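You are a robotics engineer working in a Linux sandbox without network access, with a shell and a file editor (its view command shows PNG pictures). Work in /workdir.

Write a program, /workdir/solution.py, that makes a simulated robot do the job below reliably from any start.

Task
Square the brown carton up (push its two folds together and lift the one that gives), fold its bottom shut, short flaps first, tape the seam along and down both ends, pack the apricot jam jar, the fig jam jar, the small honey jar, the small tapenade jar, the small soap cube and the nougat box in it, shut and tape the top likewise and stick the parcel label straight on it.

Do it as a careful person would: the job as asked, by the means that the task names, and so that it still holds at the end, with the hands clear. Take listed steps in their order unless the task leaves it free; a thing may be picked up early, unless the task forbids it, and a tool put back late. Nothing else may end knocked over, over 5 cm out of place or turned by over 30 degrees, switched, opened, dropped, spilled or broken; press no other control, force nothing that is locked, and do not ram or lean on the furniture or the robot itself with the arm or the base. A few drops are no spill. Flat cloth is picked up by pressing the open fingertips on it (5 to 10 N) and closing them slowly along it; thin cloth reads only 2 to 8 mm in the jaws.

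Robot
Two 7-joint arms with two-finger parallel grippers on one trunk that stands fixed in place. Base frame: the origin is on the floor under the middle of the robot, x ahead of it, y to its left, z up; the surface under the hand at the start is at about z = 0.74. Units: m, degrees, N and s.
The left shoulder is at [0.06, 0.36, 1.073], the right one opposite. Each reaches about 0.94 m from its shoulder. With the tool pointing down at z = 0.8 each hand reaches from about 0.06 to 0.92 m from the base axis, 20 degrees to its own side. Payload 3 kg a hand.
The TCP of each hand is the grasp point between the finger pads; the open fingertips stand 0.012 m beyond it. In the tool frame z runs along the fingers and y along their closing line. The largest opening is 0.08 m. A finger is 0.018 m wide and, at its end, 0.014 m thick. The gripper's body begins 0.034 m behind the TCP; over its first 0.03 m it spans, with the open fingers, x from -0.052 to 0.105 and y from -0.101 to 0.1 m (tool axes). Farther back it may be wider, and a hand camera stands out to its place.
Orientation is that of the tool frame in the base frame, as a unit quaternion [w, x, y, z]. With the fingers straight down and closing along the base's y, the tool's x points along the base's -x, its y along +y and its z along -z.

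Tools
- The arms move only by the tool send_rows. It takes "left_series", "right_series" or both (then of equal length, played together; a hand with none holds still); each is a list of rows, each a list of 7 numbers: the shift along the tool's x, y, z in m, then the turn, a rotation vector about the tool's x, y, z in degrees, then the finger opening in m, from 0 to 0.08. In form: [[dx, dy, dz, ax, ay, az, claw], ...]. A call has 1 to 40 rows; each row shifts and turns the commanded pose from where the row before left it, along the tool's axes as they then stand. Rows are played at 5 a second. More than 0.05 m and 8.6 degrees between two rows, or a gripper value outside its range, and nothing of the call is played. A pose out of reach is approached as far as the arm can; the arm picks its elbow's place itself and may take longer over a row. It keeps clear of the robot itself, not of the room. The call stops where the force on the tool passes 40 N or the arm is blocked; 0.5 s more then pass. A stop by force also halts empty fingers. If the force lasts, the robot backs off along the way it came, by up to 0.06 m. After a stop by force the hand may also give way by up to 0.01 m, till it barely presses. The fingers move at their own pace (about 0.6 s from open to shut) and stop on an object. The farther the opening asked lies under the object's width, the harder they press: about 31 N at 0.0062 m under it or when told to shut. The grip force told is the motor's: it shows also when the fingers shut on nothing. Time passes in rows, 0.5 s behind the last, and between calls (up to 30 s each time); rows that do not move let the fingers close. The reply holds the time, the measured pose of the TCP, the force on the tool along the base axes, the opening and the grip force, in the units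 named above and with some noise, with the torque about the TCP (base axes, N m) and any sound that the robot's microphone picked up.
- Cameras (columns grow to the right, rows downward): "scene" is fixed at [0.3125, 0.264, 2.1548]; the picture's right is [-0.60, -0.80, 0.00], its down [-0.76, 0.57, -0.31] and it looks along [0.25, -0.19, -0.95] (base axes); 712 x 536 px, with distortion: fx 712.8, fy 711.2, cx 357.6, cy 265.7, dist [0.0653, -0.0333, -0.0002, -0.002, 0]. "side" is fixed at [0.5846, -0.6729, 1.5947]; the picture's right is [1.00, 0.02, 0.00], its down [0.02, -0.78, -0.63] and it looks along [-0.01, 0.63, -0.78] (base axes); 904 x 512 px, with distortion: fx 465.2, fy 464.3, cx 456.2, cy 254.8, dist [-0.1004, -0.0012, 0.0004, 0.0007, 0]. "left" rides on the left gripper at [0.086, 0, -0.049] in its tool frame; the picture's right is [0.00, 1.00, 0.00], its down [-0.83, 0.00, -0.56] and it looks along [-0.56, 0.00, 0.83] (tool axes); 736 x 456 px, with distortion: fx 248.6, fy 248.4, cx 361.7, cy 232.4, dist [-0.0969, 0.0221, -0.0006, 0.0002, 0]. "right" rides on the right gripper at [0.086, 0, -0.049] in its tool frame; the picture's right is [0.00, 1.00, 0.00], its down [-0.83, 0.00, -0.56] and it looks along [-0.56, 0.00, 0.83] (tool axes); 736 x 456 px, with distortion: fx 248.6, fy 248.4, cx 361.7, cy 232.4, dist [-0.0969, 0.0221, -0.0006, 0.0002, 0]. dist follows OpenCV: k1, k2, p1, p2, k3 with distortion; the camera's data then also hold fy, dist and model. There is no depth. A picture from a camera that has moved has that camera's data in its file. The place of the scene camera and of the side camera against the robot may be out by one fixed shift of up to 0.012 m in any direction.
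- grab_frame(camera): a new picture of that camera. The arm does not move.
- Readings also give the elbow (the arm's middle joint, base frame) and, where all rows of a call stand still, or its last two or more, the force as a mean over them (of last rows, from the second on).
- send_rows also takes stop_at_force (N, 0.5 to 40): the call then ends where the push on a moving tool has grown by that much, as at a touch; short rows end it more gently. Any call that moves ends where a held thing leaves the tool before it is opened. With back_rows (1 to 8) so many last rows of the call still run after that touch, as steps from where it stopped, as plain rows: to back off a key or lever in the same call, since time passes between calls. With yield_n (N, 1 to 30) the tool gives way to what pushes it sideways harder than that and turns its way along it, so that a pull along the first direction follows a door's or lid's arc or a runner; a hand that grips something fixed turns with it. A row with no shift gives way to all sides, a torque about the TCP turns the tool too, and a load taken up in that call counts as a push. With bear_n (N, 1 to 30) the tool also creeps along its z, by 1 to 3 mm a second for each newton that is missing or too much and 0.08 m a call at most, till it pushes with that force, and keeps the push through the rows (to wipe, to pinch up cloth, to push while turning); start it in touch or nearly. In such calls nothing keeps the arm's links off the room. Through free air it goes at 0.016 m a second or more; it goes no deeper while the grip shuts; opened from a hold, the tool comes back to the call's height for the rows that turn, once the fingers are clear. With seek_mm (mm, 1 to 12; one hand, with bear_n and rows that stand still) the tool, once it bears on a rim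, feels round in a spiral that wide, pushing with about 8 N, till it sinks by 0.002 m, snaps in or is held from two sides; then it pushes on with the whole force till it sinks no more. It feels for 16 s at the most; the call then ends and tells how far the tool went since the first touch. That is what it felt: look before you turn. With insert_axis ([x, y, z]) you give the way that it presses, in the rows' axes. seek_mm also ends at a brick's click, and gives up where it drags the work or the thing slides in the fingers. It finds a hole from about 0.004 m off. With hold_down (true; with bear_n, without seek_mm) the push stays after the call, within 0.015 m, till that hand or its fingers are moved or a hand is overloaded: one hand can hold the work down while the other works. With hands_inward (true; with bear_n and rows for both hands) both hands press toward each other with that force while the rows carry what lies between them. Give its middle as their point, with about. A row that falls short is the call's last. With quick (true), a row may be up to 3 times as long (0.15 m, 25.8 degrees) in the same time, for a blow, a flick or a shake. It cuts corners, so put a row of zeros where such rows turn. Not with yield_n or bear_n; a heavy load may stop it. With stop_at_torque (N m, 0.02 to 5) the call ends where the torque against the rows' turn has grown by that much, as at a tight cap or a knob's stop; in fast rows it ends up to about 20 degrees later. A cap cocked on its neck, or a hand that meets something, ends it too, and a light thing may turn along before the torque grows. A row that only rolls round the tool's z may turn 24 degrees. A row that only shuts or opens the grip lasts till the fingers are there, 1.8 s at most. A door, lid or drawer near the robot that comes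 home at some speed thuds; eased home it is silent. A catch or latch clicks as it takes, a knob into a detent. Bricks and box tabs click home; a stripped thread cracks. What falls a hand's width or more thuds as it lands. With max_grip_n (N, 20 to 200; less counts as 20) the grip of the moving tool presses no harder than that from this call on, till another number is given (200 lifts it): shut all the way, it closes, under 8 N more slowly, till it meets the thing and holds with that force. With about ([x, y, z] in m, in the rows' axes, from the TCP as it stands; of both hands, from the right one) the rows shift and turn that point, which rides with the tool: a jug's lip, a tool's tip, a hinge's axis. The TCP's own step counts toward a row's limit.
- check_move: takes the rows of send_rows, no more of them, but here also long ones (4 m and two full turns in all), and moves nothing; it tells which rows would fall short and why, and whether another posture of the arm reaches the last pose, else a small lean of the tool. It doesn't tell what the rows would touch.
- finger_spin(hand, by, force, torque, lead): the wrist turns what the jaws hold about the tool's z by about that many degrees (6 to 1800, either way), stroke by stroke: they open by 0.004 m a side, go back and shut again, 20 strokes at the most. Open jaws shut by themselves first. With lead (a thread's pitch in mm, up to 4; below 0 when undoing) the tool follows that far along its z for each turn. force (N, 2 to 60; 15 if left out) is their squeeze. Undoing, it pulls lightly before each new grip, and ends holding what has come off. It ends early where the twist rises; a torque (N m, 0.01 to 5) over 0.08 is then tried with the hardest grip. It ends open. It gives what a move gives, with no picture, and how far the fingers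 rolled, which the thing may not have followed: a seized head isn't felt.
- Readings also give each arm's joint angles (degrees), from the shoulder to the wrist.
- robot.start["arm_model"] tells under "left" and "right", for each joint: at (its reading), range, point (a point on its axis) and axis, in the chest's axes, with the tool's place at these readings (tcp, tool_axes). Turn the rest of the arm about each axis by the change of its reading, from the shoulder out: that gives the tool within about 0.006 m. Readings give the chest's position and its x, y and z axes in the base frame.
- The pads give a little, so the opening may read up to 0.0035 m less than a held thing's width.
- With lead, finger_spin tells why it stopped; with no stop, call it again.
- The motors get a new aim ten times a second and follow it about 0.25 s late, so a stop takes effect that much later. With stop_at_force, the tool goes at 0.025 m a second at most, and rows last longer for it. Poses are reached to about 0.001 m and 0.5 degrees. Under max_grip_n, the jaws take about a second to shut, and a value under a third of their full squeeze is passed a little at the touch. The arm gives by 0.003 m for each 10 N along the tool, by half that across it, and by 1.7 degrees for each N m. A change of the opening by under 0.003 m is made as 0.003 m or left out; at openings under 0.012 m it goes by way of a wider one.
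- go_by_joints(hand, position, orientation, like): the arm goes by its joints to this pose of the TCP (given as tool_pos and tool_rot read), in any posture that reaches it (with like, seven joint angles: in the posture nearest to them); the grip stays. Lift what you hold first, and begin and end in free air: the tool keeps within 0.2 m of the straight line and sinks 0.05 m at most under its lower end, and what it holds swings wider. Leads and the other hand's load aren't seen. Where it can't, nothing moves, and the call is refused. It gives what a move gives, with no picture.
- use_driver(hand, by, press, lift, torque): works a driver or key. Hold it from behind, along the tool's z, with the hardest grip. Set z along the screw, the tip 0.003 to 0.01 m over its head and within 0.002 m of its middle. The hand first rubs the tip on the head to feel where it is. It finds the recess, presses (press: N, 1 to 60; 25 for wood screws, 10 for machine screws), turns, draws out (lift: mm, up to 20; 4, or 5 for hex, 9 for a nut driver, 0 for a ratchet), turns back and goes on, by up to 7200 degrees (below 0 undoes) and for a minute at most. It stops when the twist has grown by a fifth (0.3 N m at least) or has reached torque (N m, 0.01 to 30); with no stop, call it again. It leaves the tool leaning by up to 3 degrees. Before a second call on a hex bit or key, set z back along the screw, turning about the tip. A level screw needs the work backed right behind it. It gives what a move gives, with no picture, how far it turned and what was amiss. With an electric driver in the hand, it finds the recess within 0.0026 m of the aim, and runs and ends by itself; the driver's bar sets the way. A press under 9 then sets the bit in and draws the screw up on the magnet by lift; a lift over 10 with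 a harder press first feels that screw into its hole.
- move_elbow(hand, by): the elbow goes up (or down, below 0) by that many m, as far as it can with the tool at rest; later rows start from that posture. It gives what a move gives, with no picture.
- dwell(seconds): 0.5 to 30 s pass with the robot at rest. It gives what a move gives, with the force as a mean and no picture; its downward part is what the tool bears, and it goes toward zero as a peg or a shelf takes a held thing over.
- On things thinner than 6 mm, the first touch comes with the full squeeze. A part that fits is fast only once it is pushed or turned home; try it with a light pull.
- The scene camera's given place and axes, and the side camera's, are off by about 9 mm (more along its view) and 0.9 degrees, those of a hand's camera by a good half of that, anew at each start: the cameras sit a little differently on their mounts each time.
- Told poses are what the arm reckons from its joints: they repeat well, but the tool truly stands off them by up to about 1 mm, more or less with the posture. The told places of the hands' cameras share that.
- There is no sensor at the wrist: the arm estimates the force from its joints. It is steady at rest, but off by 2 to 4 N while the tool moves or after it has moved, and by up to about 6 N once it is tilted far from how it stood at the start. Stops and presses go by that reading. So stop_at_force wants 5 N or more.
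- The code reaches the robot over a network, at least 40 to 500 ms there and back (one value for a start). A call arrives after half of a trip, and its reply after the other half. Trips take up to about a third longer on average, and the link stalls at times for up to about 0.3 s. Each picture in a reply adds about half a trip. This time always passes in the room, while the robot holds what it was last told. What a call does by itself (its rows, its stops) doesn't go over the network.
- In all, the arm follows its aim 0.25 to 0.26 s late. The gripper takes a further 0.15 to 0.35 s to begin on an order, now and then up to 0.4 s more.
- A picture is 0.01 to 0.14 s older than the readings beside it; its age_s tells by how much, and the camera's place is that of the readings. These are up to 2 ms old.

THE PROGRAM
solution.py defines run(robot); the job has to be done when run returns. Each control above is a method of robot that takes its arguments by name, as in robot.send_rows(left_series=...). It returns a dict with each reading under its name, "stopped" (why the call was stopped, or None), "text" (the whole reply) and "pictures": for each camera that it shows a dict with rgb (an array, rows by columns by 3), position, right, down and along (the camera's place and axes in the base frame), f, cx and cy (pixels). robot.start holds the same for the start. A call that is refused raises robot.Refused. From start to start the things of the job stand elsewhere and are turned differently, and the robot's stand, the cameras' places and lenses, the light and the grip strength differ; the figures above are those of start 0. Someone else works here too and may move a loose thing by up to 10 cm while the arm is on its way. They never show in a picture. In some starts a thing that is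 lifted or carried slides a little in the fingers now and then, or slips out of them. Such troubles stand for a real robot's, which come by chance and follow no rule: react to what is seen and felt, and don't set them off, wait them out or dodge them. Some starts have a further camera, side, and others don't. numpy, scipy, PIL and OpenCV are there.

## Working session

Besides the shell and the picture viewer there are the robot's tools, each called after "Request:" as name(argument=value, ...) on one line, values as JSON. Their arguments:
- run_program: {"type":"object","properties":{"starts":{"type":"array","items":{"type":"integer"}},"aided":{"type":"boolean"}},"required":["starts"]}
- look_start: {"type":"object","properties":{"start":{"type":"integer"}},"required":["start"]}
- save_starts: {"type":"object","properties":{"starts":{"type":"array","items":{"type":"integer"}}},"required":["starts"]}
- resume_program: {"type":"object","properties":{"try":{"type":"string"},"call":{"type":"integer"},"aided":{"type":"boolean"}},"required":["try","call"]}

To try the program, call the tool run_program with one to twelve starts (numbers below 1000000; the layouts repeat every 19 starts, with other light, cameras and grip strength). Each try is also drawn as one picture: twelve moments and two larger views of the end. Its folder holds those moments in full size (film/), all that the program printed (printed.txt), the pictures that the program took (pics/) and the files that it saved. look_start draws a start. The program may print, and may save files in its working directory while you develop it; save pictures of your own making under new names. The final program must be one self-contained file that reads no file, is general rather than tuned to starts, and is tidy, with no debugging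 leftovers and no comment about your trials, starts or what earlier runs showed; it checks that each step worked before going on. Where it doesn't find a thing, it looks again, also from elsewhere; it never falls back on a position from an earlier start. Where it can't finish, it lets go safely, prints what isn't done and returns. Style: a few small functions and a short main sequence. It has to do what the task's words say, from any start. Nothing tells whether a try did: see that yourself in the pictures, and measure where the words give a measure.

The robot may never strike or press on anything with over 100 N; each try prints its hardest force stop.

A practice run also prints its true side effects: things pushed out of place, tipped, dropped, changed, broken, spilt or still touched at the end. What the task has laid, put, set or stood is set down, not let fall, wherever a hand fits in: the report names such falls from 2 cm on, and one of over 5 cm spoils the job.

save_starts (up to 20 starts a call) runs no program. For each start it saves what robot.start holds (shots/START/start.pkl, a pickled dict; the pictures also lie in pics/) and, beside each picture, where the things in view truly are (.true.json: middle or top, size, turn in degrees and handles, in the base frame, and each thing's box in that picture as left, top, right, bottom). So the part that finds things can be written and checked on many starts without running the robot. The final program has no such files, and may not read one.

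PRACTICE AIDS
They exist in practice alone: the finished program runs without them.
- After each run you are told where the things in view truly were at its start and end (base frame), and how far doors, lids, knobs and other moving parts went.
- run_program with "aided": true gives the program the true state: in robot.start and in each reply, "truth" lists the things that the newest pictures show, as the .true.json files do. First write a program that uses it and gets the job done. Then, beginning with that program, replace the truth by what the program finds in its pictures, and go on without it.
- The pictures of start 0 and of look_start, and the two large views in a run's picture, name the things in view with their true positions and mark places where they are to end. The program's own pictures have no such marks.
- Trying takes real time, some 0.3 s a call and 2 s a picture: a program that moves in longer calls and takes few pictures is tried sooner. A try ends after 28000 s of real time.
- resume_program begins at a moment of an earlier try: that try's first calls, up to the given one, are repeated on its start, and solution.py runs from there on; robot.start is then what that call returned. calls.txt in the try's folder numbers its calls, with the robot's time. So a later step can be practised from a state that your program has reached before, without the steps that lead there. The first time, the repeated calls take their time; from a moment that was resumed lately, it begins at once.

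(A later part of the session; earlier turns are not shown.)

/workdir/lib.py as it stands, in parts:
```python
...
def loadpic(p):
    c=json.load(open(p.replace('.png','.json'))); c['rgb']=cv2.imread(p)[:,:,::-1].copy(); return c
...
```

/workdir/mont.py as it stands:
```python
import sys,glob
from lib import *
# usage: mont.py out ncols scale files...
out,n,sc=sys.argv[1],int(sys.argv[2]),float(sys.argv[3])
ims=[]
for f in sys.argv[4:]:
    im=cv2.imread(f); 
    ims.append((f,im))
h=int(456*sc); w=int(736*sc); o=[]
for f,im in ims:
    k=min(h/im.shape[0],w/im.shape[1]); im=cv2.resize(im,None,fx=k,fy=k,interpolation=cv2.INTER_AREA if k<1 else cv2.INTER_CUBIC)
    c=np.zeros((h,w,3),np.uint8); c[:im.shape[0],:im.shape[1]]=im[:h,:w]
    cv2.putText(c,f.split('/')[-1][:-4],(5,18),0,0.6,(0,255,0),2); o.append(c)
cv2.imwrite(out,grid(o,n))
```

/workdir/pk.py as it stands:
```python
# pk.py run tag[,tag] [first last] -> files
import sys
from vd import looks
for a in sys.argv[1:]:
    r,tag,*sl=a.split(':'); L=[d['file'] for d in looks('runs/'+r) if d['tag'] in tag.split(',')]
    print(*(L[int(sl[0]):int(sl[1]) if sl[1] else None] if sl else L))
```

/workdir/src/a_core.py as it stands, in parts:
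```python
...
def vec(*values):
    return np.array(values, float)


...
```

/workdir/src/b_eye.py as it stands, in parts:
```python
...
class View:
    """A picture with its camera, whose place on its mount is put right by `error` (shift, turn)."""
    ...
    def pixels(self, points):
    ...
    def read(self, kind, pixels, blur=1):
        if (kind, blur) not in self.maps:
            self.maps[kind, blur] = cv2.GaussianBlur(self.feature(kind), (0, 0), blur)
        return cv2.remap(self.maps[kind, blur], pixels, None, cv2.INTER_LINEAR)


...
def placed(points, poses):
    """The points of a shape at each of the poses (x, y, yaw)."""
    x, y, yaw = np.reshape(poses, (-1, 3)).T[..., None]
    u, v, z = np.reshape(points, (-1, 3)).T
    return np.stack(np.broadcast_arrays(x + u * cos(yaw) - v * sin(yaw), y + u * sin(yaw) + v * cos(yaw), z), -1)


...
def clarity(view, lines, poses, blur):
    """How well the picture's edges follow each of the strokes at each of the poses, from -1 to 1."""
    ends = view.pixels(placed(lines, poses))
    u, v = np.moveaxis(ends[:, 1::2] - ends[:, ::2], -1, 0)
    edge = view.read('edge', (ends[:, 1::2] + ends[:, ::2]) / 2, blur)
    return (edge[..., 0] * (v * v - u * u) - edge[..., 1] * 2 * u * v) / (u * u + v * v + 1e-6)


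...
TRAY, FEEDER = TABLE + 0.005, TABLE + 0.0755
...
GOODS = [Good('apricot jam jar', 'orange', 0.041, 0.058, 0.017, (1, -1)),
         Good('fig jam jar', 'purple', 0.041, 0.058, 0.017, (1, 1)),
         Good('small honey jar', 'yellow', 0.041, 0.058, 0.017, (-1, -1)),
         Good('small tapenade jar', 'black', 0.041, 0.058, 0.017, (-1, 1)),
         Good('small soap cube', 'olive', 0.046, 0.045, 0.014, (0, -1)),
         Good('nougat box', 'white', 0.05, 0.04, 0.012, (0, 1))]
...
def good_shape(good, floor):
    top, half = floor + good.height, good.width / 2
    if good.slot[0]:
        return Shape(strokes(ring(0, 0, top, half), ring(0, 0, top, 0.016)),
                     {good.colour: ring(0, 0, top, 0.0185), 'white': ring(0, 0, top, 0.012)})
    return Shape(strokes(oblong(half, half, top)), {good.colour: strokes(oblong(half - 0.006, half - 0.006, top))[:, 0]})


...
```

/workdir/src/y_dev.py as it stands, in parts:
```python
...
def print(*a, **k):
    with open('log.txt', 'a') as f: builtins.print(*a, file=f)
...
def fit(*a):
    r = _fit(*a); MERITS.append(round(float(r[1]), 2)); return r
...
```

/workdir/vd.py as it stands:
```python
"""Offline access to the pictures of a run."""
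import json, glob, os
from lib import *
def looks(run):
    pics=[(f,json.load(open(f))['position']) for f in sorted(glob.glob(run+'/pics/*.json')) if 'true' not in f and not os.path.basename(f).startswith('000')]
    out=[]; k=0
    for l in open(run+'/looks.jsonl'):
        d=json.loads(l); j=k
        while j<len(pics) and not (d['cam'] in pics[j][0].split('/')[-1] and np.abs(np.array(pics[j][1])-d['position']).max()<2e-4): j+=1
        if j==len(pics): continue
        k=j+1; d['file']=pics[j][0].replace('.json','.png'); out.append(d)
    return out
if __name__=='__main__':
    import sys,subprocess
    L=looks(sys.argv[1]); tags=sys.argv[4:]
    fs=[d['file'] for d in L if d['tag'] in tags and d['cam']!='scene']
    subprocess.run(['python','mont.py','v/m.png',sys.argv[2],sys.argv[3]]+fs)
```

Request:
run_program(starts=[77,81,85,88,91,94], aided=true)

```text
start 77: the program ran to its end; ended at 150 s after 98 calls; force stops 0; side effects: none; picture: runs/066_start77/film.png
truly, at the start (base frame, m): brown carton middle [0.616, -0.018, 0.741], turned -71.0 degrees; apricot jam jar middle [0.778, 0.273, 0.774], turned -89.0 degrees; brown carton inside top [0.576, -0.032, 0.813], turned -71.0 degrees; fig jam jar middle [0.779, 0.191, 0.774], turned -89.0 degrees; small honey jar middle [0.863, 0.274, 0.774], turned -89.0 degrees; small tapenade jar middle [0.864, 0.192, 0.774], turned -89.0 degrees; small soap cube middle [0.693, 0.272, 0.767], turned -89.0 degrees; nougat box middle [0.694, 0.19, 0.765], turned -89.0 degrees; parcel label middle [0.74, -0.507, 0.815], turned -87.0 degrees; brown carton back bottom flap middle [0.582, -0.178, 0.75], turned to 0.0 degrees (shut 90.0, open 0.0); brown carton back wall middle [0.66, -0.151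, 0.75], turned to 178.0 degrees (shut 90.0, open 0.0); green tape gun middle [0.664, -0.318, 0.769], turned 1.0 degrees; brown carton back top flap middle [0.739, -0.124, 0.75], turned to 0.0 degrees (shut 90.0, open 0.0); brown carton front bottom flap middle [0.537, -0.045, 0.741], turned to 0.0 degrees (shut 90.0, open 0.0); brown carton right top flap middle [0.745, -0.154, 0.744], turned to -0.0 degrees (shut 90.0, open 0.0); brown carton left bottom flap middle [0.531, -0.015, 0.747], turned to 0.0 degrees (shut 90.0, open 0.0)
truly, at the end (base frame, m): brown carton middle [0.616, -0.018, 0.741], turned -71.0 degrees; apricot jam jar middle [0.765, 0.251, 0.774], turned -98.0 degrees; brown carton inside top [0.576, -0.032, 0.813], turned -71.0 degrees; fig jam jar middle [0.74, 0.198, 0.777], turned -110.0 degrees; small honey jar middle [0.863, 0.272, 0.774], turned -90.0 degrees; small tapenade jar middle [0.866, 0.193, 0.774], turned -90.0 degrees; small soap cube middle [0.693, 0.272, 0.767], turned -89.0 degrees; nougat box middle [0.691, 0.19, 0.765], turned -88.0 degrees; parcel label middle [0.74, -0.507, 0.815], turned -87.0 degrees; brown carton left top flap middle [0.681, 0.036, 0.747], turned to 0.0 degrees (shut 90.0, open 0.0); brown carton left wall middle [0.606, 0.01, 0.747], turned to 2.0 degrees (shut 90.0, open 0.0); brown carton front top flap middle [0.694, 0.008, 0.741], turned to 0.0 degrees (shut 90.0, open 0.0); brown carton left bottom flap middle [0.531, -0.015, 0.747], turned to 0.0 degrees (shut 90.0, open 0.0); brown carton back bottom flap middle [0.582, -0.178, 0.75], turned to 0.0 degrees (shut 90.0, open 0.0); brown carton front bottom flap middle [0.537, -0.045, 0.741], turned to 0.0 degrees (shut 90.0, open 0.0); brown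 carton back wall middle [0.66, -0.151, 0.75], turned to 178.0 degrees (shut 90.0, open 0.0)
truly, parts that move: brown carton back bottom flap turns from 90 (shut) to 0 (open) degrees: 0 at the start, 0 to 0 on the way, 0 at the end; brown carton back wall turns from 90 (shut) to 0 (open) degrees: 178 at the start, 178 to 178 on the way, 178 at the end; brown carton back top flap turns from 90 (shut) to 0 (open) degrees: 0 at the start, 0 to 0 on the way, 0 at the end; brown carton front bottom flap turns from 90 (shut) to 0 (open) degrees: 0 at the start, 0 to 0 on the way, 0 at the end; brown carton right top flap turns from 90 (shut) to 0 (open) degrees: -0 at the start, -0 to -0 on the way, -0 at the end; brown carton left bottom flap turns from 90 (shut) to 0 (open) degrees: 0 at the start, 0 to 0 on the way, 0 at the end; brown carton right bottom flap turns from 90 (shut) to 0 (open) degrees: -0 at the start, -0 to -0 on the way, -0 at the end; brown carton left wall turns from 90 (shut) to 0 (open) degrees: 2 at the start, 2 to 2 on the way, 2 at the end

start 81: the program ran to its end; ended at 159 s after 104 calls; force stops 0; side effects: none; picture: runs/066_start81/film.png
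truly, at the start (base frame, m): brown carton middle [0.607, 0.107, 0.741], turned -69.0 degrees; apricot jam jar middle [0.794, 0.37, 0.774], turned 91.0 degrees; brown carton inside top [0.568, 0.092, 0.813], turned -69.0 degrees; fig jam jar middle [0.792, 0.452, 0.774], turned 91.0 degrees; small honey jar middle [0.709, 0.368, 0.774], turned 91.0 degrees; small tapenade jar middle [0.707, 0.45, 0.774], turned 91.0 degrees; small soap cube middle [0.879, 0.372, 0.767], turned 91.0 degrees; nougat box middle [0.877, 0.454, 0.765], turned 91.0 degrees; parcel label middle [0.733, -0.415, 0.815], turned -88.0 degrees; brown carton back bottom flap middle [0.579, -0.053, 0.75], turned to 0.0 degrees (shut 90.0, open 0.0); brown carton right bottom flap middle [0.593, -0.08, 0.744], turned to -0.0 degrees (shut 90.0, open 0.0); brown carton front bottom flap middle [0.53, 0.078, 0.741], turned to 0.0 degrees (shut 90.0, open 0.0); brown carton back wall middle [0.657, -0.024, 0.75], turned to 178.0 degrees (shut 90.0, open 0.0); brown carton left bottom flap middle [0.522, 0.107, 0.747], turned to 0.0 degrees (shut 90.0, open 0.0); brown carton right wall middle [0.667, -0.052, 0.744], turned to 2.0 degrees (shut 90.0, open 0.0); brown carton left wall middle [0.597, 0.135, 0.747], turned to 2.0 degrees (shut 90.0, open 0.0)
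truly, at the end (base frame, m): apricot jam jar middle [0.743, 0.286, 0.769], turned 91.0 degrees; brown carton inside top [0.568, 0.092, 0.813], turned -69.0 degrees; fig jam jar middle [0.793, 0.452, 0.774], turned 91.0 degrees; small honey jar middle [0.709, 0.368, 0.774], turned 91.0 degrees; small tapenade jar middle [0.536, 0.403, 0.769], turned 56.0 degrees; small soap cube middle [0.881, 0.373, 0.767], turned 91.0 degrees; nougat box middle [0.877, 0.454, 0.765], turned 91.0 degrees; parcel label middle [0.733, -0.415, 0.815], turned -88.0 degrees; brown carton left wall middle [0.597, 0.135, 0.747], turned to 2.0 degrees (shut 90.0, open 0.0); brown carton left top flap middle [0.671, 0.163, 0.747], turned to 0.0 degrees (shut 90.0, open 0.0); brown carton front top flap middle [0.685, 0.136, 0.741], turned to 0.0 degrees (shut 90.0, open 0.0); brown carton left bottom flap middle [0.522, 0.107, 0.747], turned to 0.0 degrees (shut 90.0, open 0.0); brown carton front bottom flap middle [0.53, 0.078, 0.741], turned to 0.0 degrees (shut 90.0, open 0.0); brown carton back wall middle [0.657, -0.024, 0.75], turned to 178.0 degrees (shut 90.0, open 0.0); brown carton back top flap middle [0.734, 0.005, 0.75], turned to 0.0 degrees (shut 90.0, open 0.0); brown carton back bottom flap middle [0.579, -0.053, 0.75], turned to 0.0 degrees (shut 90.0, open 0.0)
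truly, parts that move: brown carton back bottom flap turns from 90 (shut) to 0 (open) degrees: 0 at the start, 0 to 0 on the way, 0 at the end; brown carton right bottom flap turns from 90 (shut) to 0 (open) degrees: -0 at the start, -0 to -0 on the way, -0 at the end; brown carton front bottom flap turns from 90 (shut) to 0 (open) degrees: 0 at the start, 0 to 0 on the way, 0 at the end; brown carton back wall turns from 90 (shut) to 0 (open) degrees: 178 at the start, 178 to 178 on the way, 178 at the end; brown carton left bottom flap turns from 90 (shut) to 0 (open) degrees: 0 at the start, 0 to 0 on the way, 0 at the end; brown carton right wall turns from 90 (shut) to 0 (open) degrees: 2 at the start, 2 to 2 on the way, 2 at the end; brown carton left wall turns from 90 (shut) to 0 (open) degrees: 2 at the start, 2 to 2 on the way, 2 at the end; brown carton left top flap turns from 90 (shut) to 0 (open) degrees: 0 at the start, 0 to 0 on the way, 0 at the end

start 85: the program ran to its end; ended at 151 s after 94 calls; force stops 0; side effects: pc soap was dropped, not set down; picture: runs/066_start85/film.png
truly, at the start (base frame, m): brown carton middle [0.587, 0.035, 0.741], turned -69.0 degrees; apricot jam jar middle [0.591, 0.318, 0.774], turned 69.0 degrees; brown carton inside top [0.547, 0.02, 0.813], turned -69.0 degrees; fig jam jar middle [0.62, 0.395, 0.774], turned 69.0 degrees; small honey jar middle [0.512, 0.348, 0.774], turned 69.0 degrees; small tapenade jar middle [0.541, 0.425, 0.774], turned 69.0 degrees; small soap cube middle [0.671, 0.288, 0.767], turned 69.0 degrees; nougat box middle [0.7, 0.365, 0.765], turned 69.0 degrees; parcel label middle [0.612, -0.463, 0.815], turned -83.0 degrees; brown carton back bottom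 flap middle [0.559, -0.125, 0.75], turned to 0.0 degrees (shut 90.0, open 0.0); brown carton right bottom flap middle [0.573, -0.152, 0.744], turned to -0.0 degrees (shut 90.0, open 0.0); brown carton back wall middle [0.636, -0.096, 0.75], turned to 178.0 degrees (shut 90.0, open 0.0); brown carton right wall middle [0.647, -0.124, 0.744], turned to 2.0 degrees (shut 90.0, open 0.0); brown carton front bottom flap middle [0.509, 0.005, 0.741], turned to 0.0 degrees (shut 90.0, open 0.0); goods tray middle [0.606, 0.357, 0.748], turned 69.0 degrees; brown carton left bottom flap middle [0.502, 0.035, 0.747], turned to 0.0 degrees (shut 90.0, open 0.0)
truly, at the end (base frame, m): brown carton middle [0.587, 0.035, 0.741], turned -69.0 degrees; apricot jam jar middle [0.593, 0.32, 0.774], turned 69.0 degrees; brown carton inside top [0.547, 0.02, 0.813], turned -69.0 degrees; fig jam jar middle [0.62, 0.393, 0.774], turned 69.0 degrees; small honey jar middle [0.53, 0.243, 0.769], turned 69.0 degrees; small tapenade jar middle [0.543, 0.425, 0.774], turned 70.0 degrees; small soap cube middle [0.673, 0.288, 0.767], turned 70.0 degrees; nougat box middle [0.668, 0.276, 0.81], turned 69.0 degrees; parcel label middle [0.612, -0.463, 0.815], turned -83.0 degrees; brown carton left top flap middle [0.651, 0.091, 0.747], turned to 0.0 degrees (shut 90.0, open 0.0); brown carton left wall middle [0.576, 0.063, 0.747], turned to 2.0 degrees (shut 90.0, open 0.0); brown carton front top flap middle [0.664, 0.064, 0.741], turned to 0.0 degrees (shut 90.0, open 0.0); brown carton left bottom flap middle [0.502, 0.035, 0.747], turned to 0.0 degrees (shut 90.0, open 0.0); brown carton front bottom flap middle [0.509, 0.005, 0.741], turned to 0.0 degrees (shut 90.0, open 0.0);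 brown carton back bottom flap middle [0.559, -0.125, 0.75], turned to 0.0 degrees (shut 90.0, open 0.0); brown carton right bottom flap middle [0.573, -0.152, 0.744], turned to -0.0 degrees (shut 90.0, open 0.0)
truly, parts that move: brown carton back bottom flap turns from 90 (shut) to 0 (open) degrees: 0 at the start, 0 to 0 on the way, 0 at the end; brown carton right bottom flap turns from 90 (shut) to 0 (open) degrees: -0 at the start, -0 to -0 on the way, -0 at the end; brown carton back wall turns from 90 (shut) to 0 (open) degrees: 178 at the start, 178 to 178 on the way, 178 at the end; brown carton right wall turns from 90 (shut) to 0 (open) degrees: 2 at the start, 2 to 2 on the way, 2 at the end; brown carton front bottom flap turns from 90 (shut) to 0 (open) degrees: 0 at the start, 0 to 0 on the way, 0 at the end; brown carton left bottom flap turns from 90 (shut) to 0 (open) degrees: 0 at the start, 0 to 0 on the way, 0 at the end; brown carton left wall turns from 90 (shut) to 0 (open) degrees: 2 at the start, 2 to 2 on the way, 2 at the end; brown carton left top flap turns from 90 (shut) to 0 (open) degrees: 0 at the start, 0 to 0 on the way, 0 at the end

start 88: the program ran to its end; ended at 152 s after 94 calls; force stops 0; side effects: pc olive was dropped, not set down; picture: runs/066_start88/film.png
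truly, at the start (base frame, m): brown carton middle [0.572, -0.003, 0.741], turned -95.0 degrees; apricot jam jar middle [0.705, 0.261, 0.774], turned -100.0 degrees; brown carton inside top [0.53, 0.001, 0.813], turned -95.0 degrees; fig jam jar middle [0.691, 0.18, 0.774], turned -100.0 degrees; small honey jar middle [0.789, 0.246, 0.774], turned -100.0 degrees; small tapenade jar middle [0.774, 0.165, 0.774], turned -100.0 degrees; small soap cube middle [0.621, 0.275, 0.767], turned -100.0 degrees; nougat box middle [0.607, 0.195, 0.765], turned -100.0 degrees; parcel label middle [0.636, -0.512, 0.815], turned -83.0 degrees; brown carton back top flap middle [0.642, -0.15, 0.75], turned to 0.0 degrees (shut 90.0, open 0.0); brown carton back wall middle [0.559, -0.142, 0.75], turned to 178.0 degrees (shut 90.0, open 0.0); brown carton right wall middle [0.557, -0.173, 0.744], turned to 2.0 degrees (shut 90.0, open 0.0); brown carton front top flap middle [0.655, -0.011, 0.741], turned to 0.0 degrees (shut 90.0, open 0.0); green tape gun middle [0.581, -0.33, 0.769], turned -2.0 degrees; brown carton left top flap middle [0.654, 0.019, 0.747], turned to 0.0 degrees (shut 90.0, open 0.0); carton leaflet middle [0.853, -0.343, 0.873], turned -90.0 degrees
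truly, at the end (base frame, m): apricot jam jar middle [0.541, 0.085, 0.771], turned 4.0 degrees; brown carton inside top [0.53, 0.001, 0.813], turned -95.0 degrees; fig jam jar middle [0.64, 0.038, 0.772], turned 96.0 degrees; small honey jar middle [0.791, 0.245, 0.774], turned -100.0 degrees; small tapenade jar middle [0.719, 0.078, 0.764], turned 81.0 degrees; small soap cube middle [0.617, 0.252, 0.767], turned -100.0 degrees; nougat box middle [0.607, 0.195, 0.765], turned -100.0 degrees; parcel label middle [0.636, -0.512, 0.815], turned -83.0 degrees; brown carton left wall middle [0.575, 0.027, 0.747], turned to 2.0 degrees (shut 90.0, open 0.0); brown carton left top flap middle [0.654, 0.019, 0.747], turned to 0.4 degrees (shut 90.0, open 0.0); brown carton front top flap middle [0.655, -0.011, 0.741], turned to 0.0 degrees (shut 90.0, open 0.0); brown carton left bottom flap middle [0.496, 0.034, 0.747], turned to 0.0 degrees (shut 90.0, open 0.0); goods tray middle [0.698, 0.22, 0.748], turned -100.0 degrees; brown carton front bottom flap middle [0.49, 0.004, 0.742], turned to 0.1 degrees (shut 90.0, open 0.0); brown carton back wall middle [0.559, -0.143, 0.75], turned to 178.0 degrees (shut 90.0, open 0.0); brown carton back top flap middle [0.642, -0.15, 0.75], turned to 0.0 degrees (shut 90.0, open 0.0)
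truly, parts that move: brown carton back top flap turns from 90 (shut) to 0 (open) degrees: 0 at the start, 0 to 0 on the way, 0 at the end; brown carton back wall turns from 90 (shut) to 0 (open) degrees: 178 at the start, 178 to 178 on the way, 178 at the end; brown carton right wall turns from 90 (shut) to 0 (open) degrees: 2 at the start, 2 to 2 on the way, 2 at the end; brown carton front top flap turns from 90 (shut) to 0 (open) degrees: 0 at the start, 0 to 0 on the way, 0 at the end; brown carton left top flap turns from 90 (shut) to 0 (open) degrees: 0 at the start, 0 to 0.4 on the way, 0.4 at the end; brown carton right bottom flap turns from 90 (shut) to 0 (open) degrees: -0 at the start, -0 to -0 on the way, -0 at the end; brown carton back bottom flap turns from 90 (shut) to 0 (open) degrees: 0 at the start, 0 to 0 on the way, 0 at the end; brown carton left bottom flap turns from 90 (shut) to 0 (open) degrees: 0 at the start, 0 to 0 on the way, 0 at the end

start 91: the program ran to its end; ended at 198 s after 100 calls; force stops 0; side effects: none; picture: runs/066_start91/film.png
truly, at the start (base frame, m): brown carton middle [0.653, 0.185, 0.741], turned -103.0 degrees; apricot jam jar middle [0.59, 0.487, 0.774], turned -86.0 degrees; brown carton inside top [0.612, 0.194, 0.813], turned -103.0 degrees; fig jam jar middle [0.596, 0.406, 0.774], turned -86.0 degrees; small honey jar middle [0.675, 0.493, 0.774], turned -86.0 degrees; small tapenade jar middle [0.681, 0.411, 0.774], turned -86.0 degrees; small soap cube middle [0.506, 0.482, 0.767], turned -86.0 degrees; nougat box middle [0.511, 0.4, 0.765], turned -86.0 degrees; parcel label middle [0.6, -0.363, 0.815], turned -86.0 degrees; brown carton back bottom flap middle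 [0.541, 0.067, 0.75], turned to 0.0 degrees (shut 90.0, open 0.0); brown carton back wall middle [0.621, 0.048, 0.75], turned to 178.0 degrees (shut 90.0, open 0.0); brown carton back top flap middle [0.702, 0.029, 0.75], turned to 0.0 degrees (shut 90.0, open 0.0); green tape gun middle [0.605, -0.169, 0.769], turned 11.0 degrees; brown carton front bottom flap middle [0.572, 0.203, 0.741], turned to 0.0 degrees (shut 90.0, open 0.0); brown carton left bottom flap middle [0.583, 0.232, 0.747], turned to 0.0 degrees (shut 90.0, open 0.0); brown carton left wall middle [0.66, 0.214, 0.747], turned to 2.0 degrees (shut 90.0, open 0.0)
truly, at the end (base frame, m): brown carton middle [0.653, 0.184, 0.741], turned -103.0 degrees; apricot jam jar middle [0.685, 0.251, 0.771], turned 8.0 degrees; brown carton inside top [0.612, 0.194, 0.813], turned -103.0 degrees; fig jam jar middle [0.593, 0.269, 0.771], turned 75.0 degrees; small honey jar middle [0.542, 0.431, 0.769], turned -168.0 degrees; small tapenade jar middle [0.682, 0.411, 0.774], turned -87.0 degrees; small soap cube middle [0.507, 0.482, 0.767], turned -86.0 degrees; nougat box middle [0.496, 0.4, 0.765], turned -86.0 degrees; parcel label middle [0.6, -0.363, 0.815], turned -86.0 degrees; brown carton back wall middle [0.621, 0.048, 0.75], turned to 178.0 degrees (shut 90.0, open 0.0); brown carton back bottom flap middle [0.541, 0.067, 0.75], turned to 0.0 degrees (shut 90.0, open 0.0); brown carton right wall middle [0.615, 0.019, 0.744], turned to 2.0 degrees (shut 90.0, open 0.0); brown carton back top flap middle [0.702, 0.029, 0.75], turned to 0.0 degrees (shut 90.0, open 0.0); brown carton right bottom flap middle [0.537, 0.037, 0.744], turned to 0.0 degrees (shut 90.0, open 0.0); brown carton left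 wall middle [0.66, 0.214, 0.747], turned to 2.0 degrees (shut 90.0, open 0.0); brown carton front bottom flap middle [0.572, 0.203, 0.741], turned to -0.0 degrees (shut 90.0, open 0.0)
truly, parts that move: brown carton back bottom flap turns from 90 (shut) to 0 (open) degrees: 0 at the start, 0 to 0 on the way, 0 at the end; brown carton back wall turns from 90 (shut) to 0 (open) degrees: 178 at the start, 178 to 178 on the way, 178 at the end; brown carton back top flap turns from 90 (shut) to 0 (open) degrees: 0 at the start, 0 to 0 on the way, 0 at the end; brown carton front bottom flap turns from 90 (shut) to 0 (open) degrees: 0 at the start, 0 to 0.3 on the way, -0 at the end; brown carton left bottom flap turns from 90 (shut) to 0 (open) degrees: 0 at the start, 0 to 0.4 on the way, 0.4 at the end; brown carton left wall turns from 90 (shut) to 0 (open) degrees: 2 at the start, 2 to 2 on the way, 2 at the end; brown carton left top flap turns from 90 (shut) to 0 (open) degrees: 0 at the start, 0 to 0 on the way, 0 at the end; brown carton front top flap turns from 90 (shut) to 0 (open) degrees: 0 at the start, 0 to 0.1 on the way, 0.1 at the end

start 94: the program ran to its end; ended at 147 s after 92 calls; force stops 0; side effects: none; picture: runs/066_start94/film.png
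truly, at the start (base frame, m): brown carton middle [0.612, -0.063, 0.741], turned -89.0 degrees; apricot jam jar middle [0.694, 0.233, 0.774], turned -134.0 degrees; brown carton inside top [0.57, -0.064, 0.813], turned -89.0 degrees; fig jam jar middle [0.636, 0.174, 0.774], turned -134.0 degrees; small honey jar middle [0.755, 0.174, 0.774], turned -134.0 degrees; small tapenade jar middle [0.697, 0.115, 0.774], turned -134.0 degrees; small soap cube middle [0.633, 0.292, 0.767], turned -134.0 degrees; nougat box middle [0.576, 0.234, 0.765], turned -134.0 degrees; parcel label middle [0.659, -0.562, 0.815], turned -84.0 degrees; brown carton back top flap middle [0.698, -0.201, 0.75], turned to 0.0 degrees (shut 90.0, open 0.0); brown carton back wall middle [0.615, -0.203, 0.75], turned to 178.0 degrees (shut 90.0, open 0.0); brown carton back bottom flap middle [0.532, -0.205, 0.75], turned to 0.0 degrees (shut 90.0, open 0.0); goods tray middle [0.665, 0.204, 0.748], turned -134.0 degrees; green tape gun middle [0.59, -0.378, 0.769], turned 8.0 degrees; brown carton right bottom flap middle [0.536, -0.235, 0.744], turned to -0.0 degrees (shut 90.0, open 0.0); brown carton front top flap middle [0.695, -0.061, 0.741], turned to 0.0 degrees (shut 90.0, open 0.0)
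truly, at the end (base frame, m): brown carton middle [0.612, -0.063, 0.741], turned -89.0 degrees; apricot jam jar middle [0.701, 0.126, 0.769], turned -150.0 degrees; brown carton inside top [0.57, -0.064, 0.813], turned -89.0 degrees; fig jam jar middle [0.636, 0.175, 0.774], turned -134.0 degrees; small honey jar middle [0.758, 0.175, 0.774], turned -133.0 degrees; small tapenade jar middle [0.637, 0.064, 0.769], turned -135.0 degrees; small soap cube middle [0.633, 0.293, 0.767], turned -134.0 degrees; nougat box middle [0.572, 0.139, 0.76], turned -134.0 degrees; parcel label middle [0.659, -0.562, 0.815], turned -84.0 degrees; goods tray middle [0.665, 0.204, 0.748], turned -134.0 degrees; brown carton left wall middle [0.611, -0.033, 0.747], turned to 2.0 degrees (shut 90.0, open 0.0); brown carton left top flap middle [0.691, -0.031, 0.747], turned to 0.0 degrees (shut 90.0, open 0.0); brown carton left bottom flap middle [0.532, -0.035, 0.747], turned to 0.0 degrees (shut 90.0, open 0.0); brown carton back wall middle [0.615, -0.203, 0.75], turned to 178.0 degrees (shut 90.0, open 0.0); brown carton back bottom flap middle [0.532, -0.205, 0.75], turned to 0.0 degrees (shut 90.0, open 0.0); brown carton front top flap middle [0.695, -0.061, 0.741], turned to 0.0 degrees (shut 90.0, open 0.0)
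truly, parts that move: brown carton back top flap turns from 90 (shut) to 0 (open) degrees: 0 at the start, 0 to 0 on the way, 0 at the end; brown carton back wall turns from 90 (shut) to 0 (open) degrees: 178 at the start, 178 to 178 on the way, 178 at the end; brown carton back bottom flap turns from 90 (shut) to 0 (open) degrees: 0 at the start, 0 to 0 on the way, 0 at the end; brown carton right bottom flap turns from 90 (shut) to 0 (open) degrees: -0 at the start, -0 to -0 on the way, -0 at the end; brown carton front top flap turns from 90 (shut) to 0 (open) degrees: 0 at the start, 0 to 0 on the way, 0 at the end; brown carton front bottom flap turns from 90 (shut) to 0 (open) degrees: 0 at the start, 0 to 0 on the way, 0 at the end; brown carton right top flap turns from 90 (shut) to 0 (open) degrees: -0 at the start, -0 to -0 on the way, -0 at the end; brown carton left wall turns from 90 (shut) to 0 (open) degrees: 2 at the start, 2 to 2 on the way, 2 at the end
```

```bash
cd /workdir; for s in 77 81 85 88 91 94; do echo "-- $s"; grep -aE "^DROP|^no |^stopped|out of reach" runs/066_start$s/log.txt | sed -e 's/small //g; s/ jam//g; s/ jar//g; s/true//' | cut -c1-130; done; python mont.py v/a.png 2 1.0 $(python pk.py 066_start88:view:4:5 066_start91:view:0:1 066_start85:view:0:1 066_start77:view:0:1)
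```

```text
-- 77
DROP apricot 0.014 778,274,798  757,247,774 y-89 t0 | tipped: []
DROP fig 0.016 779,192,798  743,196,778 y-98 t64 | tipped: ['fig']
DROP honey -0.045 863,274,798  863,272,774 y-90 t0 | tipped: ['fig']
DROP tapenade -0.044 863,193,798  866,193,774 y-90 t0 | tipped: ['fig']
no soap cube the fingers did not find the soap cube
no nougat box the fingers did not find the nougat box
-- 81
DROP apricot 0.068 795,371,798  743,286,769 y91 t0 | tipped: []
DROP fig -0.010 793,453,798  793,452,774 y91 t0 | tipped: []
DROP honey -0.029 710,369,798  709,368,774 y91 t0 | tipped: []
DROP tapenade 0.056 708,451,798  536,403,769 y56 t180 | tipped: ['tapenade']
DROP soap cube -0.040 879,374,788  881,373,767 y91 t0 | tipped: ['tapenade']
#91 take_good |l 777,-7,969 e -158,-9,114 F 3,-1,1 | th 2  in 568,92,813 y-69 NOTE ['left hand out of reach, approached as far as 
no nougat box a pose was out of reach
-- 85
DROP apricot -0.001 593,319,798  593,320,774 y69 t0 | tipped: []
DROP fig -0.044 621,396,798  620,393,774 y69 t0 | tipped: []
DROP honey 0.075 513,349,798  530,243,769 y69 t0 | tipped: []
DROP tapenade -0.009 541,425,798  543,425,774 y70 t0 | tipped: []
DROP soap cube -0.005 673,293,788  673,288,767 y70 t0 | tipped: []
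DROP nougat box 0.057 700,365,785  668,276,810 y69 t0 | tipped: []
-- 88
DROP apricot 0.074 706,262,798  540,85,771 y4 t95 | tipped: ['apricot']
DROP fig 0.030 691,181,798  640,38,772 y96 t95 | tipped: ['apricot', 'fig']
DROP honey -0.010 790,247,798  791,245,774 y-100 t0 | tipped: ['apricot', 'fig']
DROP tapenade 0.027 775,165,798  719,78,764 y81 t97 | tipped: ['apricot', 'fig', 'tapenade']
DROP soap cube 0.007 622,278,788  617,252,767 y-100 t0 | tipped: ['apricot', 'fig', 'tapenade']
DROP nougat box -0.033 607,195,785  607,195,765 y-100 t0 | tipped: ['apricot', 'fig', 'tapenade']
-- 91
DROP apricot 0.067 591,488,798  685,251,771 y8 t95 | tipped: ['apricot']
DROP fig 0.039 593,409,798  593,269,771 y75 t95 | tipped: ['apricot', 'fig']
DROP honey 0.039 676,493,798  542,430,769 y-175 t90 | tipped: ['apricot', 'fig', 'honey']
DROP tapenade -0.020 681,411,798  682,411,774 y-87 t0 | tipped: ['apricot', 'fig', 'honey']
DROP soap cube -0.050 505,484,788  507,481,767 y-86 t0 | tipped: ['apricot', 'fig', 'honey']
no nougat box the fingers did not find the nougat box
-- 94
DROP apricot 0.016 695,234,798  711,162,779 y-140 t59 | tipped: ['apricot']
DROP fig -0.034 636,175,798  636,175,774 y-134 t0 | tipped: ['apricot']
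no honey the fingers did not find the honey
DROP tapenade 0.036 698,115,798  637,64,769 y-135 t0 | tipped: ['apricot']
DROP soap cube -0.048 634,294,788  633,293,767 y-134 t0 | tipped: ['apricot']
DROP nougat box 0.068 577,234,785  572,139,760 y-134 t0 | tipped: ['apricot']
```

View /workdir/v/a.png

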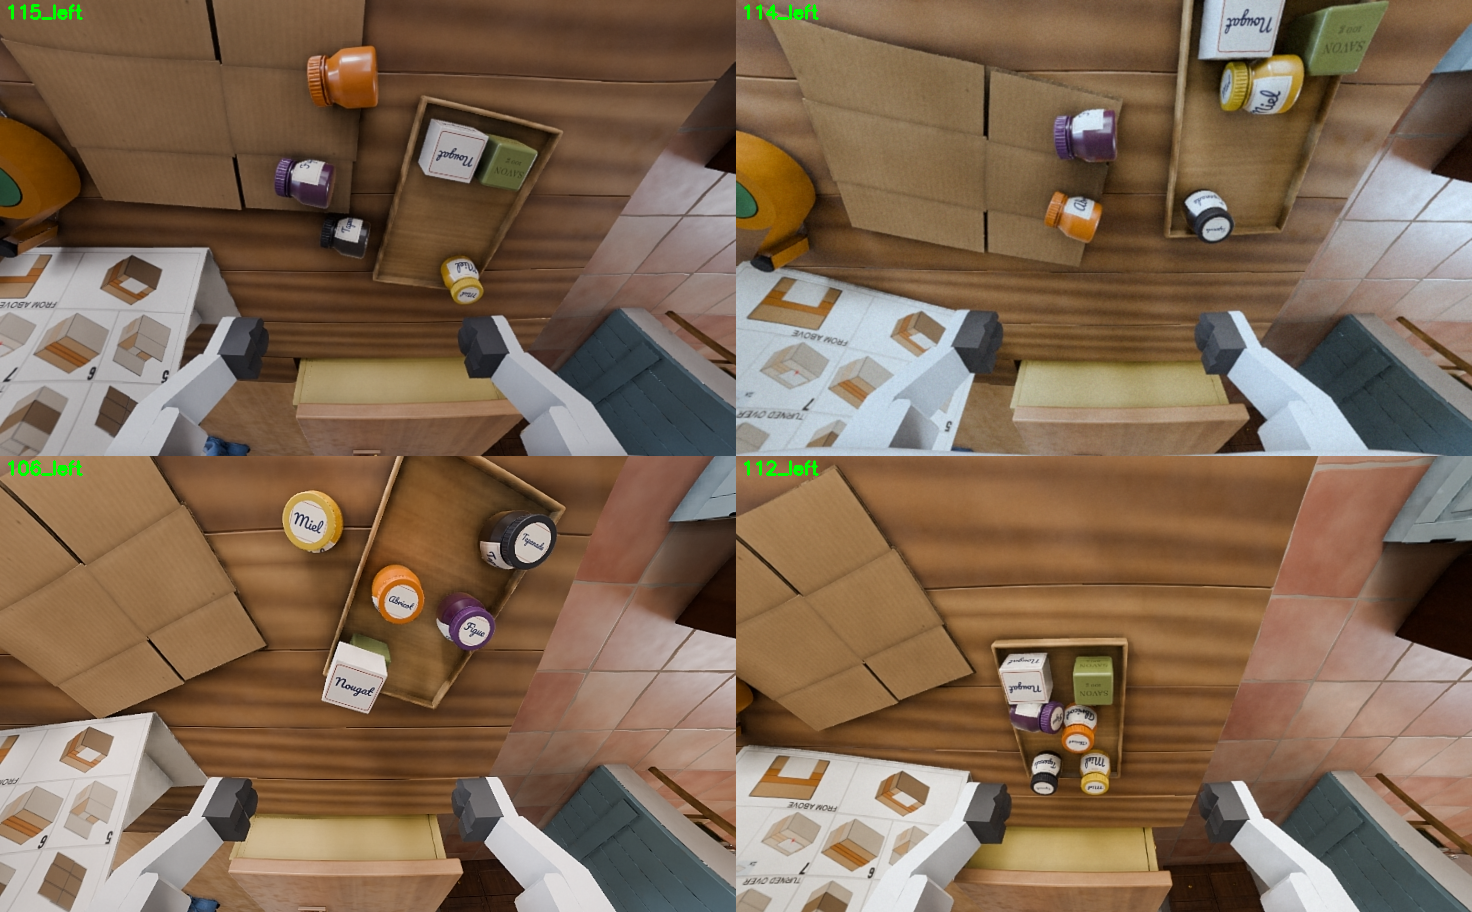

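```bash
cd /workdir && grep -a "find nougat" runs/066_start81/log.txt runs/06[234]_start62/log.txt | cut -c1-170; grep -a -h "> .* find \(apricot\|fig\|small\|nougat\)" runs/06[2-6]*/log.txt | python -c "
import sys,re,numpy as np
n=0
for l in sys.stdin:
    m=re.search(r'find (.*) (-?\d+),(-?\d+),(-?\d+) n0 true (-?\d+),(-?\d+),.*(\[.*\])',l)
    if m:
        n+=1; e=np.hypot(int(m[2])-int(m[5]),int(m[3])-int(m[6])); mer=eval(m[7])
        if e>5 or mer[-1]<0.62: print(l.strip()[:110])
print(n)"; python - <<'E'
import sys; sys.path.insert(0,'.')
from vd import looks
L=[d for d in looks('runs/066_start81') if d['tag']=='find']
print([(d['call'],d['file'].split('/')[-1]) for d in L[:4]])
E
```

```text
runs/066_start81/log.txt:   > 36 find nougat box 853,105,-1 n0 true 877,454,765 y91 t0 [0.58] 0s
runs/066_start81/log.txt:   > 90 find nougat box 935,3,54 n0 true 877,454,765 y91 t0 [0.6, 0.61] 1s
runs/062_start62/log.txt:   > 30 find nougat box 877,453,1 n0 true 877,454,765 y91 t0 [0.44, 0.85] 1s
runs/064_start62/log.txt:   > 30 find nougat box 876,453,-89 n0 true 877,454,765 y91 t0 [0.45, 0.84] 1s
> 24 find small soap cube 774,462,8 n0 true 779,465,767 y-174 t0 [0.7] 0s
> 24 find fig jam jar 791,451,0 n0 true 792,452,774 y91 t0 [0.6] 0s
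> 24 find apricot jam jar 714,343,0 n0 true 714,342,774 y-22 t0 [0.61] 0s
> 26 find fig jam jar 789,311,0 n0 true 790,311,774 y-22 t0 [0.52, 0.6] 1s
> 28 find small honey jar 745,421,0 n0 true 746,421,774 y-22 t0 [0.59] 0s
> 34 find small tapenade jar 820,390,0 n0 true 822,390,774 y-22 t0 [0.49, 0.55, 0.49, 0.56] 1s
> 24 find small soap cube 545,465,-14 n0 true 550,491,767 y-106 t0 [0.61] 0s
> 24 find small soap cube 545,465,-14 n0 true 550,491,767 y-106 t0 [0.6] 0s
> 24 find fig jam jar 790,450,0 n0 true 792,452,774 y91 t0 [0.6] 0s
> 26 find fig jam jar 789,311,0 n0 true 790,311,774 y-22 t0 [0.52, 0.6] 0s
> 28 find small honey jar 746,421,0 n0 true 746,421,774 y-22 t0 [0.6] 0s
> 34 find small tapenade jar 821,391,0 n0 true 822,390,774 y-22 t0 [0.48, 0.54, 0.49, 0.56] 1s
> 24 find small soap cube 549,484,-16 n0 true 550,491,767 y-106 t0 [0.62] 0s
> 24 find small soap cube 774,463,7 n0 true 779,465,767 y-174 t0 [0.69] 0s
> 26 find fig jam jar 789,311,0 n0 true 790,311,774 y-22 t0 [0.51, 0.6] 1s
> 28 find small honey jar 746,420,0 n0 true 746,421,774 y-22 t0 [0.59] 0s
> 34 find small tapenade jar 821,390,0 n0 true 822,390,774 y-22 t0 [0.49, 0.53, 0.48, 0.55] 2s
> 24 find small soap cube 548,484,-17 n0 true 550,491,767 y-106 t0 [0.62] 0s
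> 32 find small honey jar 710,368,0 n0 true 709,368,774 y91 t0 [0.58] 0s
> 36 find nougat box 853,105,-1 n0 true 877,454,765 y91 t0 [0.58] 0s
> 90 find nougat box 935,3,54 n0 true 877,454,765 y91 t0 [0.6, 0.61] 1s
288
[(24, '028_left.png'), (26, '030_left.png'), (28, '032_left.png'), (30, '035_left.png')]
```

```bash
cd /workdir && cat off.py | head -30; cat > t_g.py <<'E'
from off import *
import glob
rows=[]
for run in sorted(glob.glob('runs/06[46]_start*')):
    L=[d for d in looks(run) if d['tag']=='find' and d['cam']=='left'][:1]
    for d in L:
        v=View(loadpic(d['file']),vec(*d['err'])); out=[]
        lg=np.log(cv2.GaussianBlur(v.rgb.astype(np.float32),(0,0),0.7)+12); ton=np.dstack([lg[...,0]-lg[...,1],lg[...,1]-lg[...,2],lg[...,1]]); W=[]
        for g in GOODS:
            t=d['truth'].get(g.name)
            if not t: out.append('-'); continue
            sh=good_shape(g,TRAY); p,m=fit([v],sh,vec(*t['centre'][:2],t['yaw']),(0.007,0.007,0 if g.slot[0] else 5))
            e=clarity(v,sh.lines,p[None],1).mean(); c=[v.read(k,v.pixels(placed(q,p))).mean() for k,q in sh.spots.items()]
            out.append('/'.join('%.0f'%(100*x) for x in (e,*c)))
            if 'white' in sh.spots: W.append(np.median(cv2.remap(ton,v.pixels(placed(sh.spots['white'],p)),None,1)[0],0))
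        print(run[-2:],*out,'white',np.median(W,0).round(2),'hand',np.median(ton[-12:,250:480].reshape(-1,3),0).round(2))
E
python t_g.py; cat log.txt 2>/dev/null; rm -f log.txt
```

```text
import glob,json,time,pickle,os,sys
from lib import loadpic, grid
from vd import looks
def dbg(*a,**k): pass
exec(''.join(open(f).read() for f in sorted(glob.glob('src/[ab]*.py'))))
RUNS=[f'runs/058_start{s}' for s in (38,39,41,46,50,52,54,56)]+['runs/056_start6','runs/056_start15']
ERR=pickle.load(open('err.pkl','rb')) if os.path.exists('err.pkl') else {}
def view(run,d): return View(loadpic(d['file']),ERR.get((run,d['cam']),np.zeros(6)))
def tflat(L,i):
    for e in [L[i]]+L[i-1:i]+L[i+1:i+2]+L[i::-1]+L[i:]:
        t=e['truth'].get('brown carton inside')
        if t and e['tag'] in ('cal','flat'): y=t['yaw']; return vec(*(vec(*t['top']) + turn(Z, y) @ vec(0.07, 0.042, 0))[:2], y)
def draw(v,lines,pose,sc=1):
    im=cv2.resize(v.rgb[:,:,::-1],None,fx=sc,fy=sc,interpolation=cv2.INTER_CUBIC)
    for p in v.pixels(placed(lines.mean(1),pose)[0]): cv2.circle(im,tuple(int(x) for x in (p+0.5)*sc),1,(0,255,0),-1)
    return im
def f1(v,k=1): return ' '.join('%5.1f'%x for x in np.asarray(v)*k)
K=vec(1e3,1e3,1)
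def ttruth(L,i):
    T={}
    for e in L[max(0,i-1):i+2]:
        if e['tag']==L[i]['tag']: T.update(e['truth'])
    return T
def tbox(L,i,base):
    T=ttruth(L,i); t=T.get('brown carton inside')
    if not t: return None,None
    b=vec(*t['top'][:2],(t['yaw']-base+90)%180-90+base); R=turn(Z,b[2]); an=[np.nan]*4
    for k,f in T.items():
        if 'flap' in k and 'pivot' in f and f['pivot'][2]>0.83 and ('bottom' in k)==(L[i]['tag'][0]=='b' or t['top'][2]>0.85):
            u=R.T@(vec(*f['pivot'])-vec(*b[:2],0)); an[int(u[0]>0) if abs(u[0])>0.09 else 2+int(u[1]<0)]=f['now']
44 84/82/91 82/59/94 90/91/93 83/64/97 60/92 74/96 white [0.06 0.04 5.32] hand [ 0.   -0.01  5.52]
57 87/59/83 91/75/96 86/40/80 79/56/96 76/82 86/94 white [0.08 0.04 5.24] hand [0.28 0.22 4.81]
58 74/63/82 75/56/87 81/59/74 74/52/88 79/91 72/92 white [0.05 0.02 5.11] hand [0.12 0.06 4.76]
59 82/55/58 81/55/73 85/69/58 78/57/78 64/74 76/76 white [0.11 0.08 4.88] hand [0.25 0.2  4.42]
60 88/88/93 90/76/95 86/88/91 83/77/97 72/88 80/94 white [0.04 0.02 5.24] hand [-0.01 -0.03  5.45]
61 82/66/88 81/52/93 90/90/93 85/77/96 73/87 73/93 white [0.04 0.03 5.18] hand [0.26 0.23 4.58]
62 84/40/84 73/34/89 87/37/92 80/58/96 64/74 32/63 white [0.04 0.02 5.24] hand [-0.   -0.01  5.49]
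63 86/74/79 83/57/81 89/87/83 81/56/82 65/94 75/84 white [0.11 0.06 5.05] hand [ 0.05 -0.    5.31]
64 88/57/47 84/33/52 84/56/47 74/28/60 74/61 78/54 white [0.19 0.12 5.18] hand [0.04 0.05 5.55]
65 83/70/88 86/76/97 80/44/84 82/58/96 73/89 85/95 white [0.07 0.05 5.22] hand [0.31 0.31 4.69]
66 90/90/95 85/77/96 88/94/97 81/83/98 75/93 75/92 white [0.05 0.04 5.15] hand [0.02 0.   5.32]
67 80/62/86 90/64/97 86/63/81 81/65/97 73/88 86/97 white [0.04 0.06 5.23] hand [0.26 0.3  4.7 ]
77 73/50/77 75/46/89 80/55/71 72/35/89 80/81 73/90 white [0.06 0.05 5.44] hand [0.3  0.34 4.86]
81 82/15/85 73/18/80 85/23/84 77/41/82 64/56 33/78 white [-0.02 -0.    5.29] hand [0.17 0.17 4.91]
85 91/86/94 85/74/95 78/44/94 79/72/96 70/89 72/95 white [0.05 0.04 5.36] hand [0.25 0.25 4.86]
88 80/77/90 83/68/94 84/64/84 81/60/93 80/85 73/94 white [0.04 0.02 5.14] hand [0.25 0.2  4.6 ]
91 76/36/82 86/45/76 77/18/82 81/53/77 69/62 85/76 white [-0.03 -0.02  5.3 ] hand [0.19 0.22 4.84]
94 84/81/86 86/74/95 83/64/81 82/50/95 78/87 82/93 white [0.07 0.05 5.36] hand [0.1  0.06 5.17]
```

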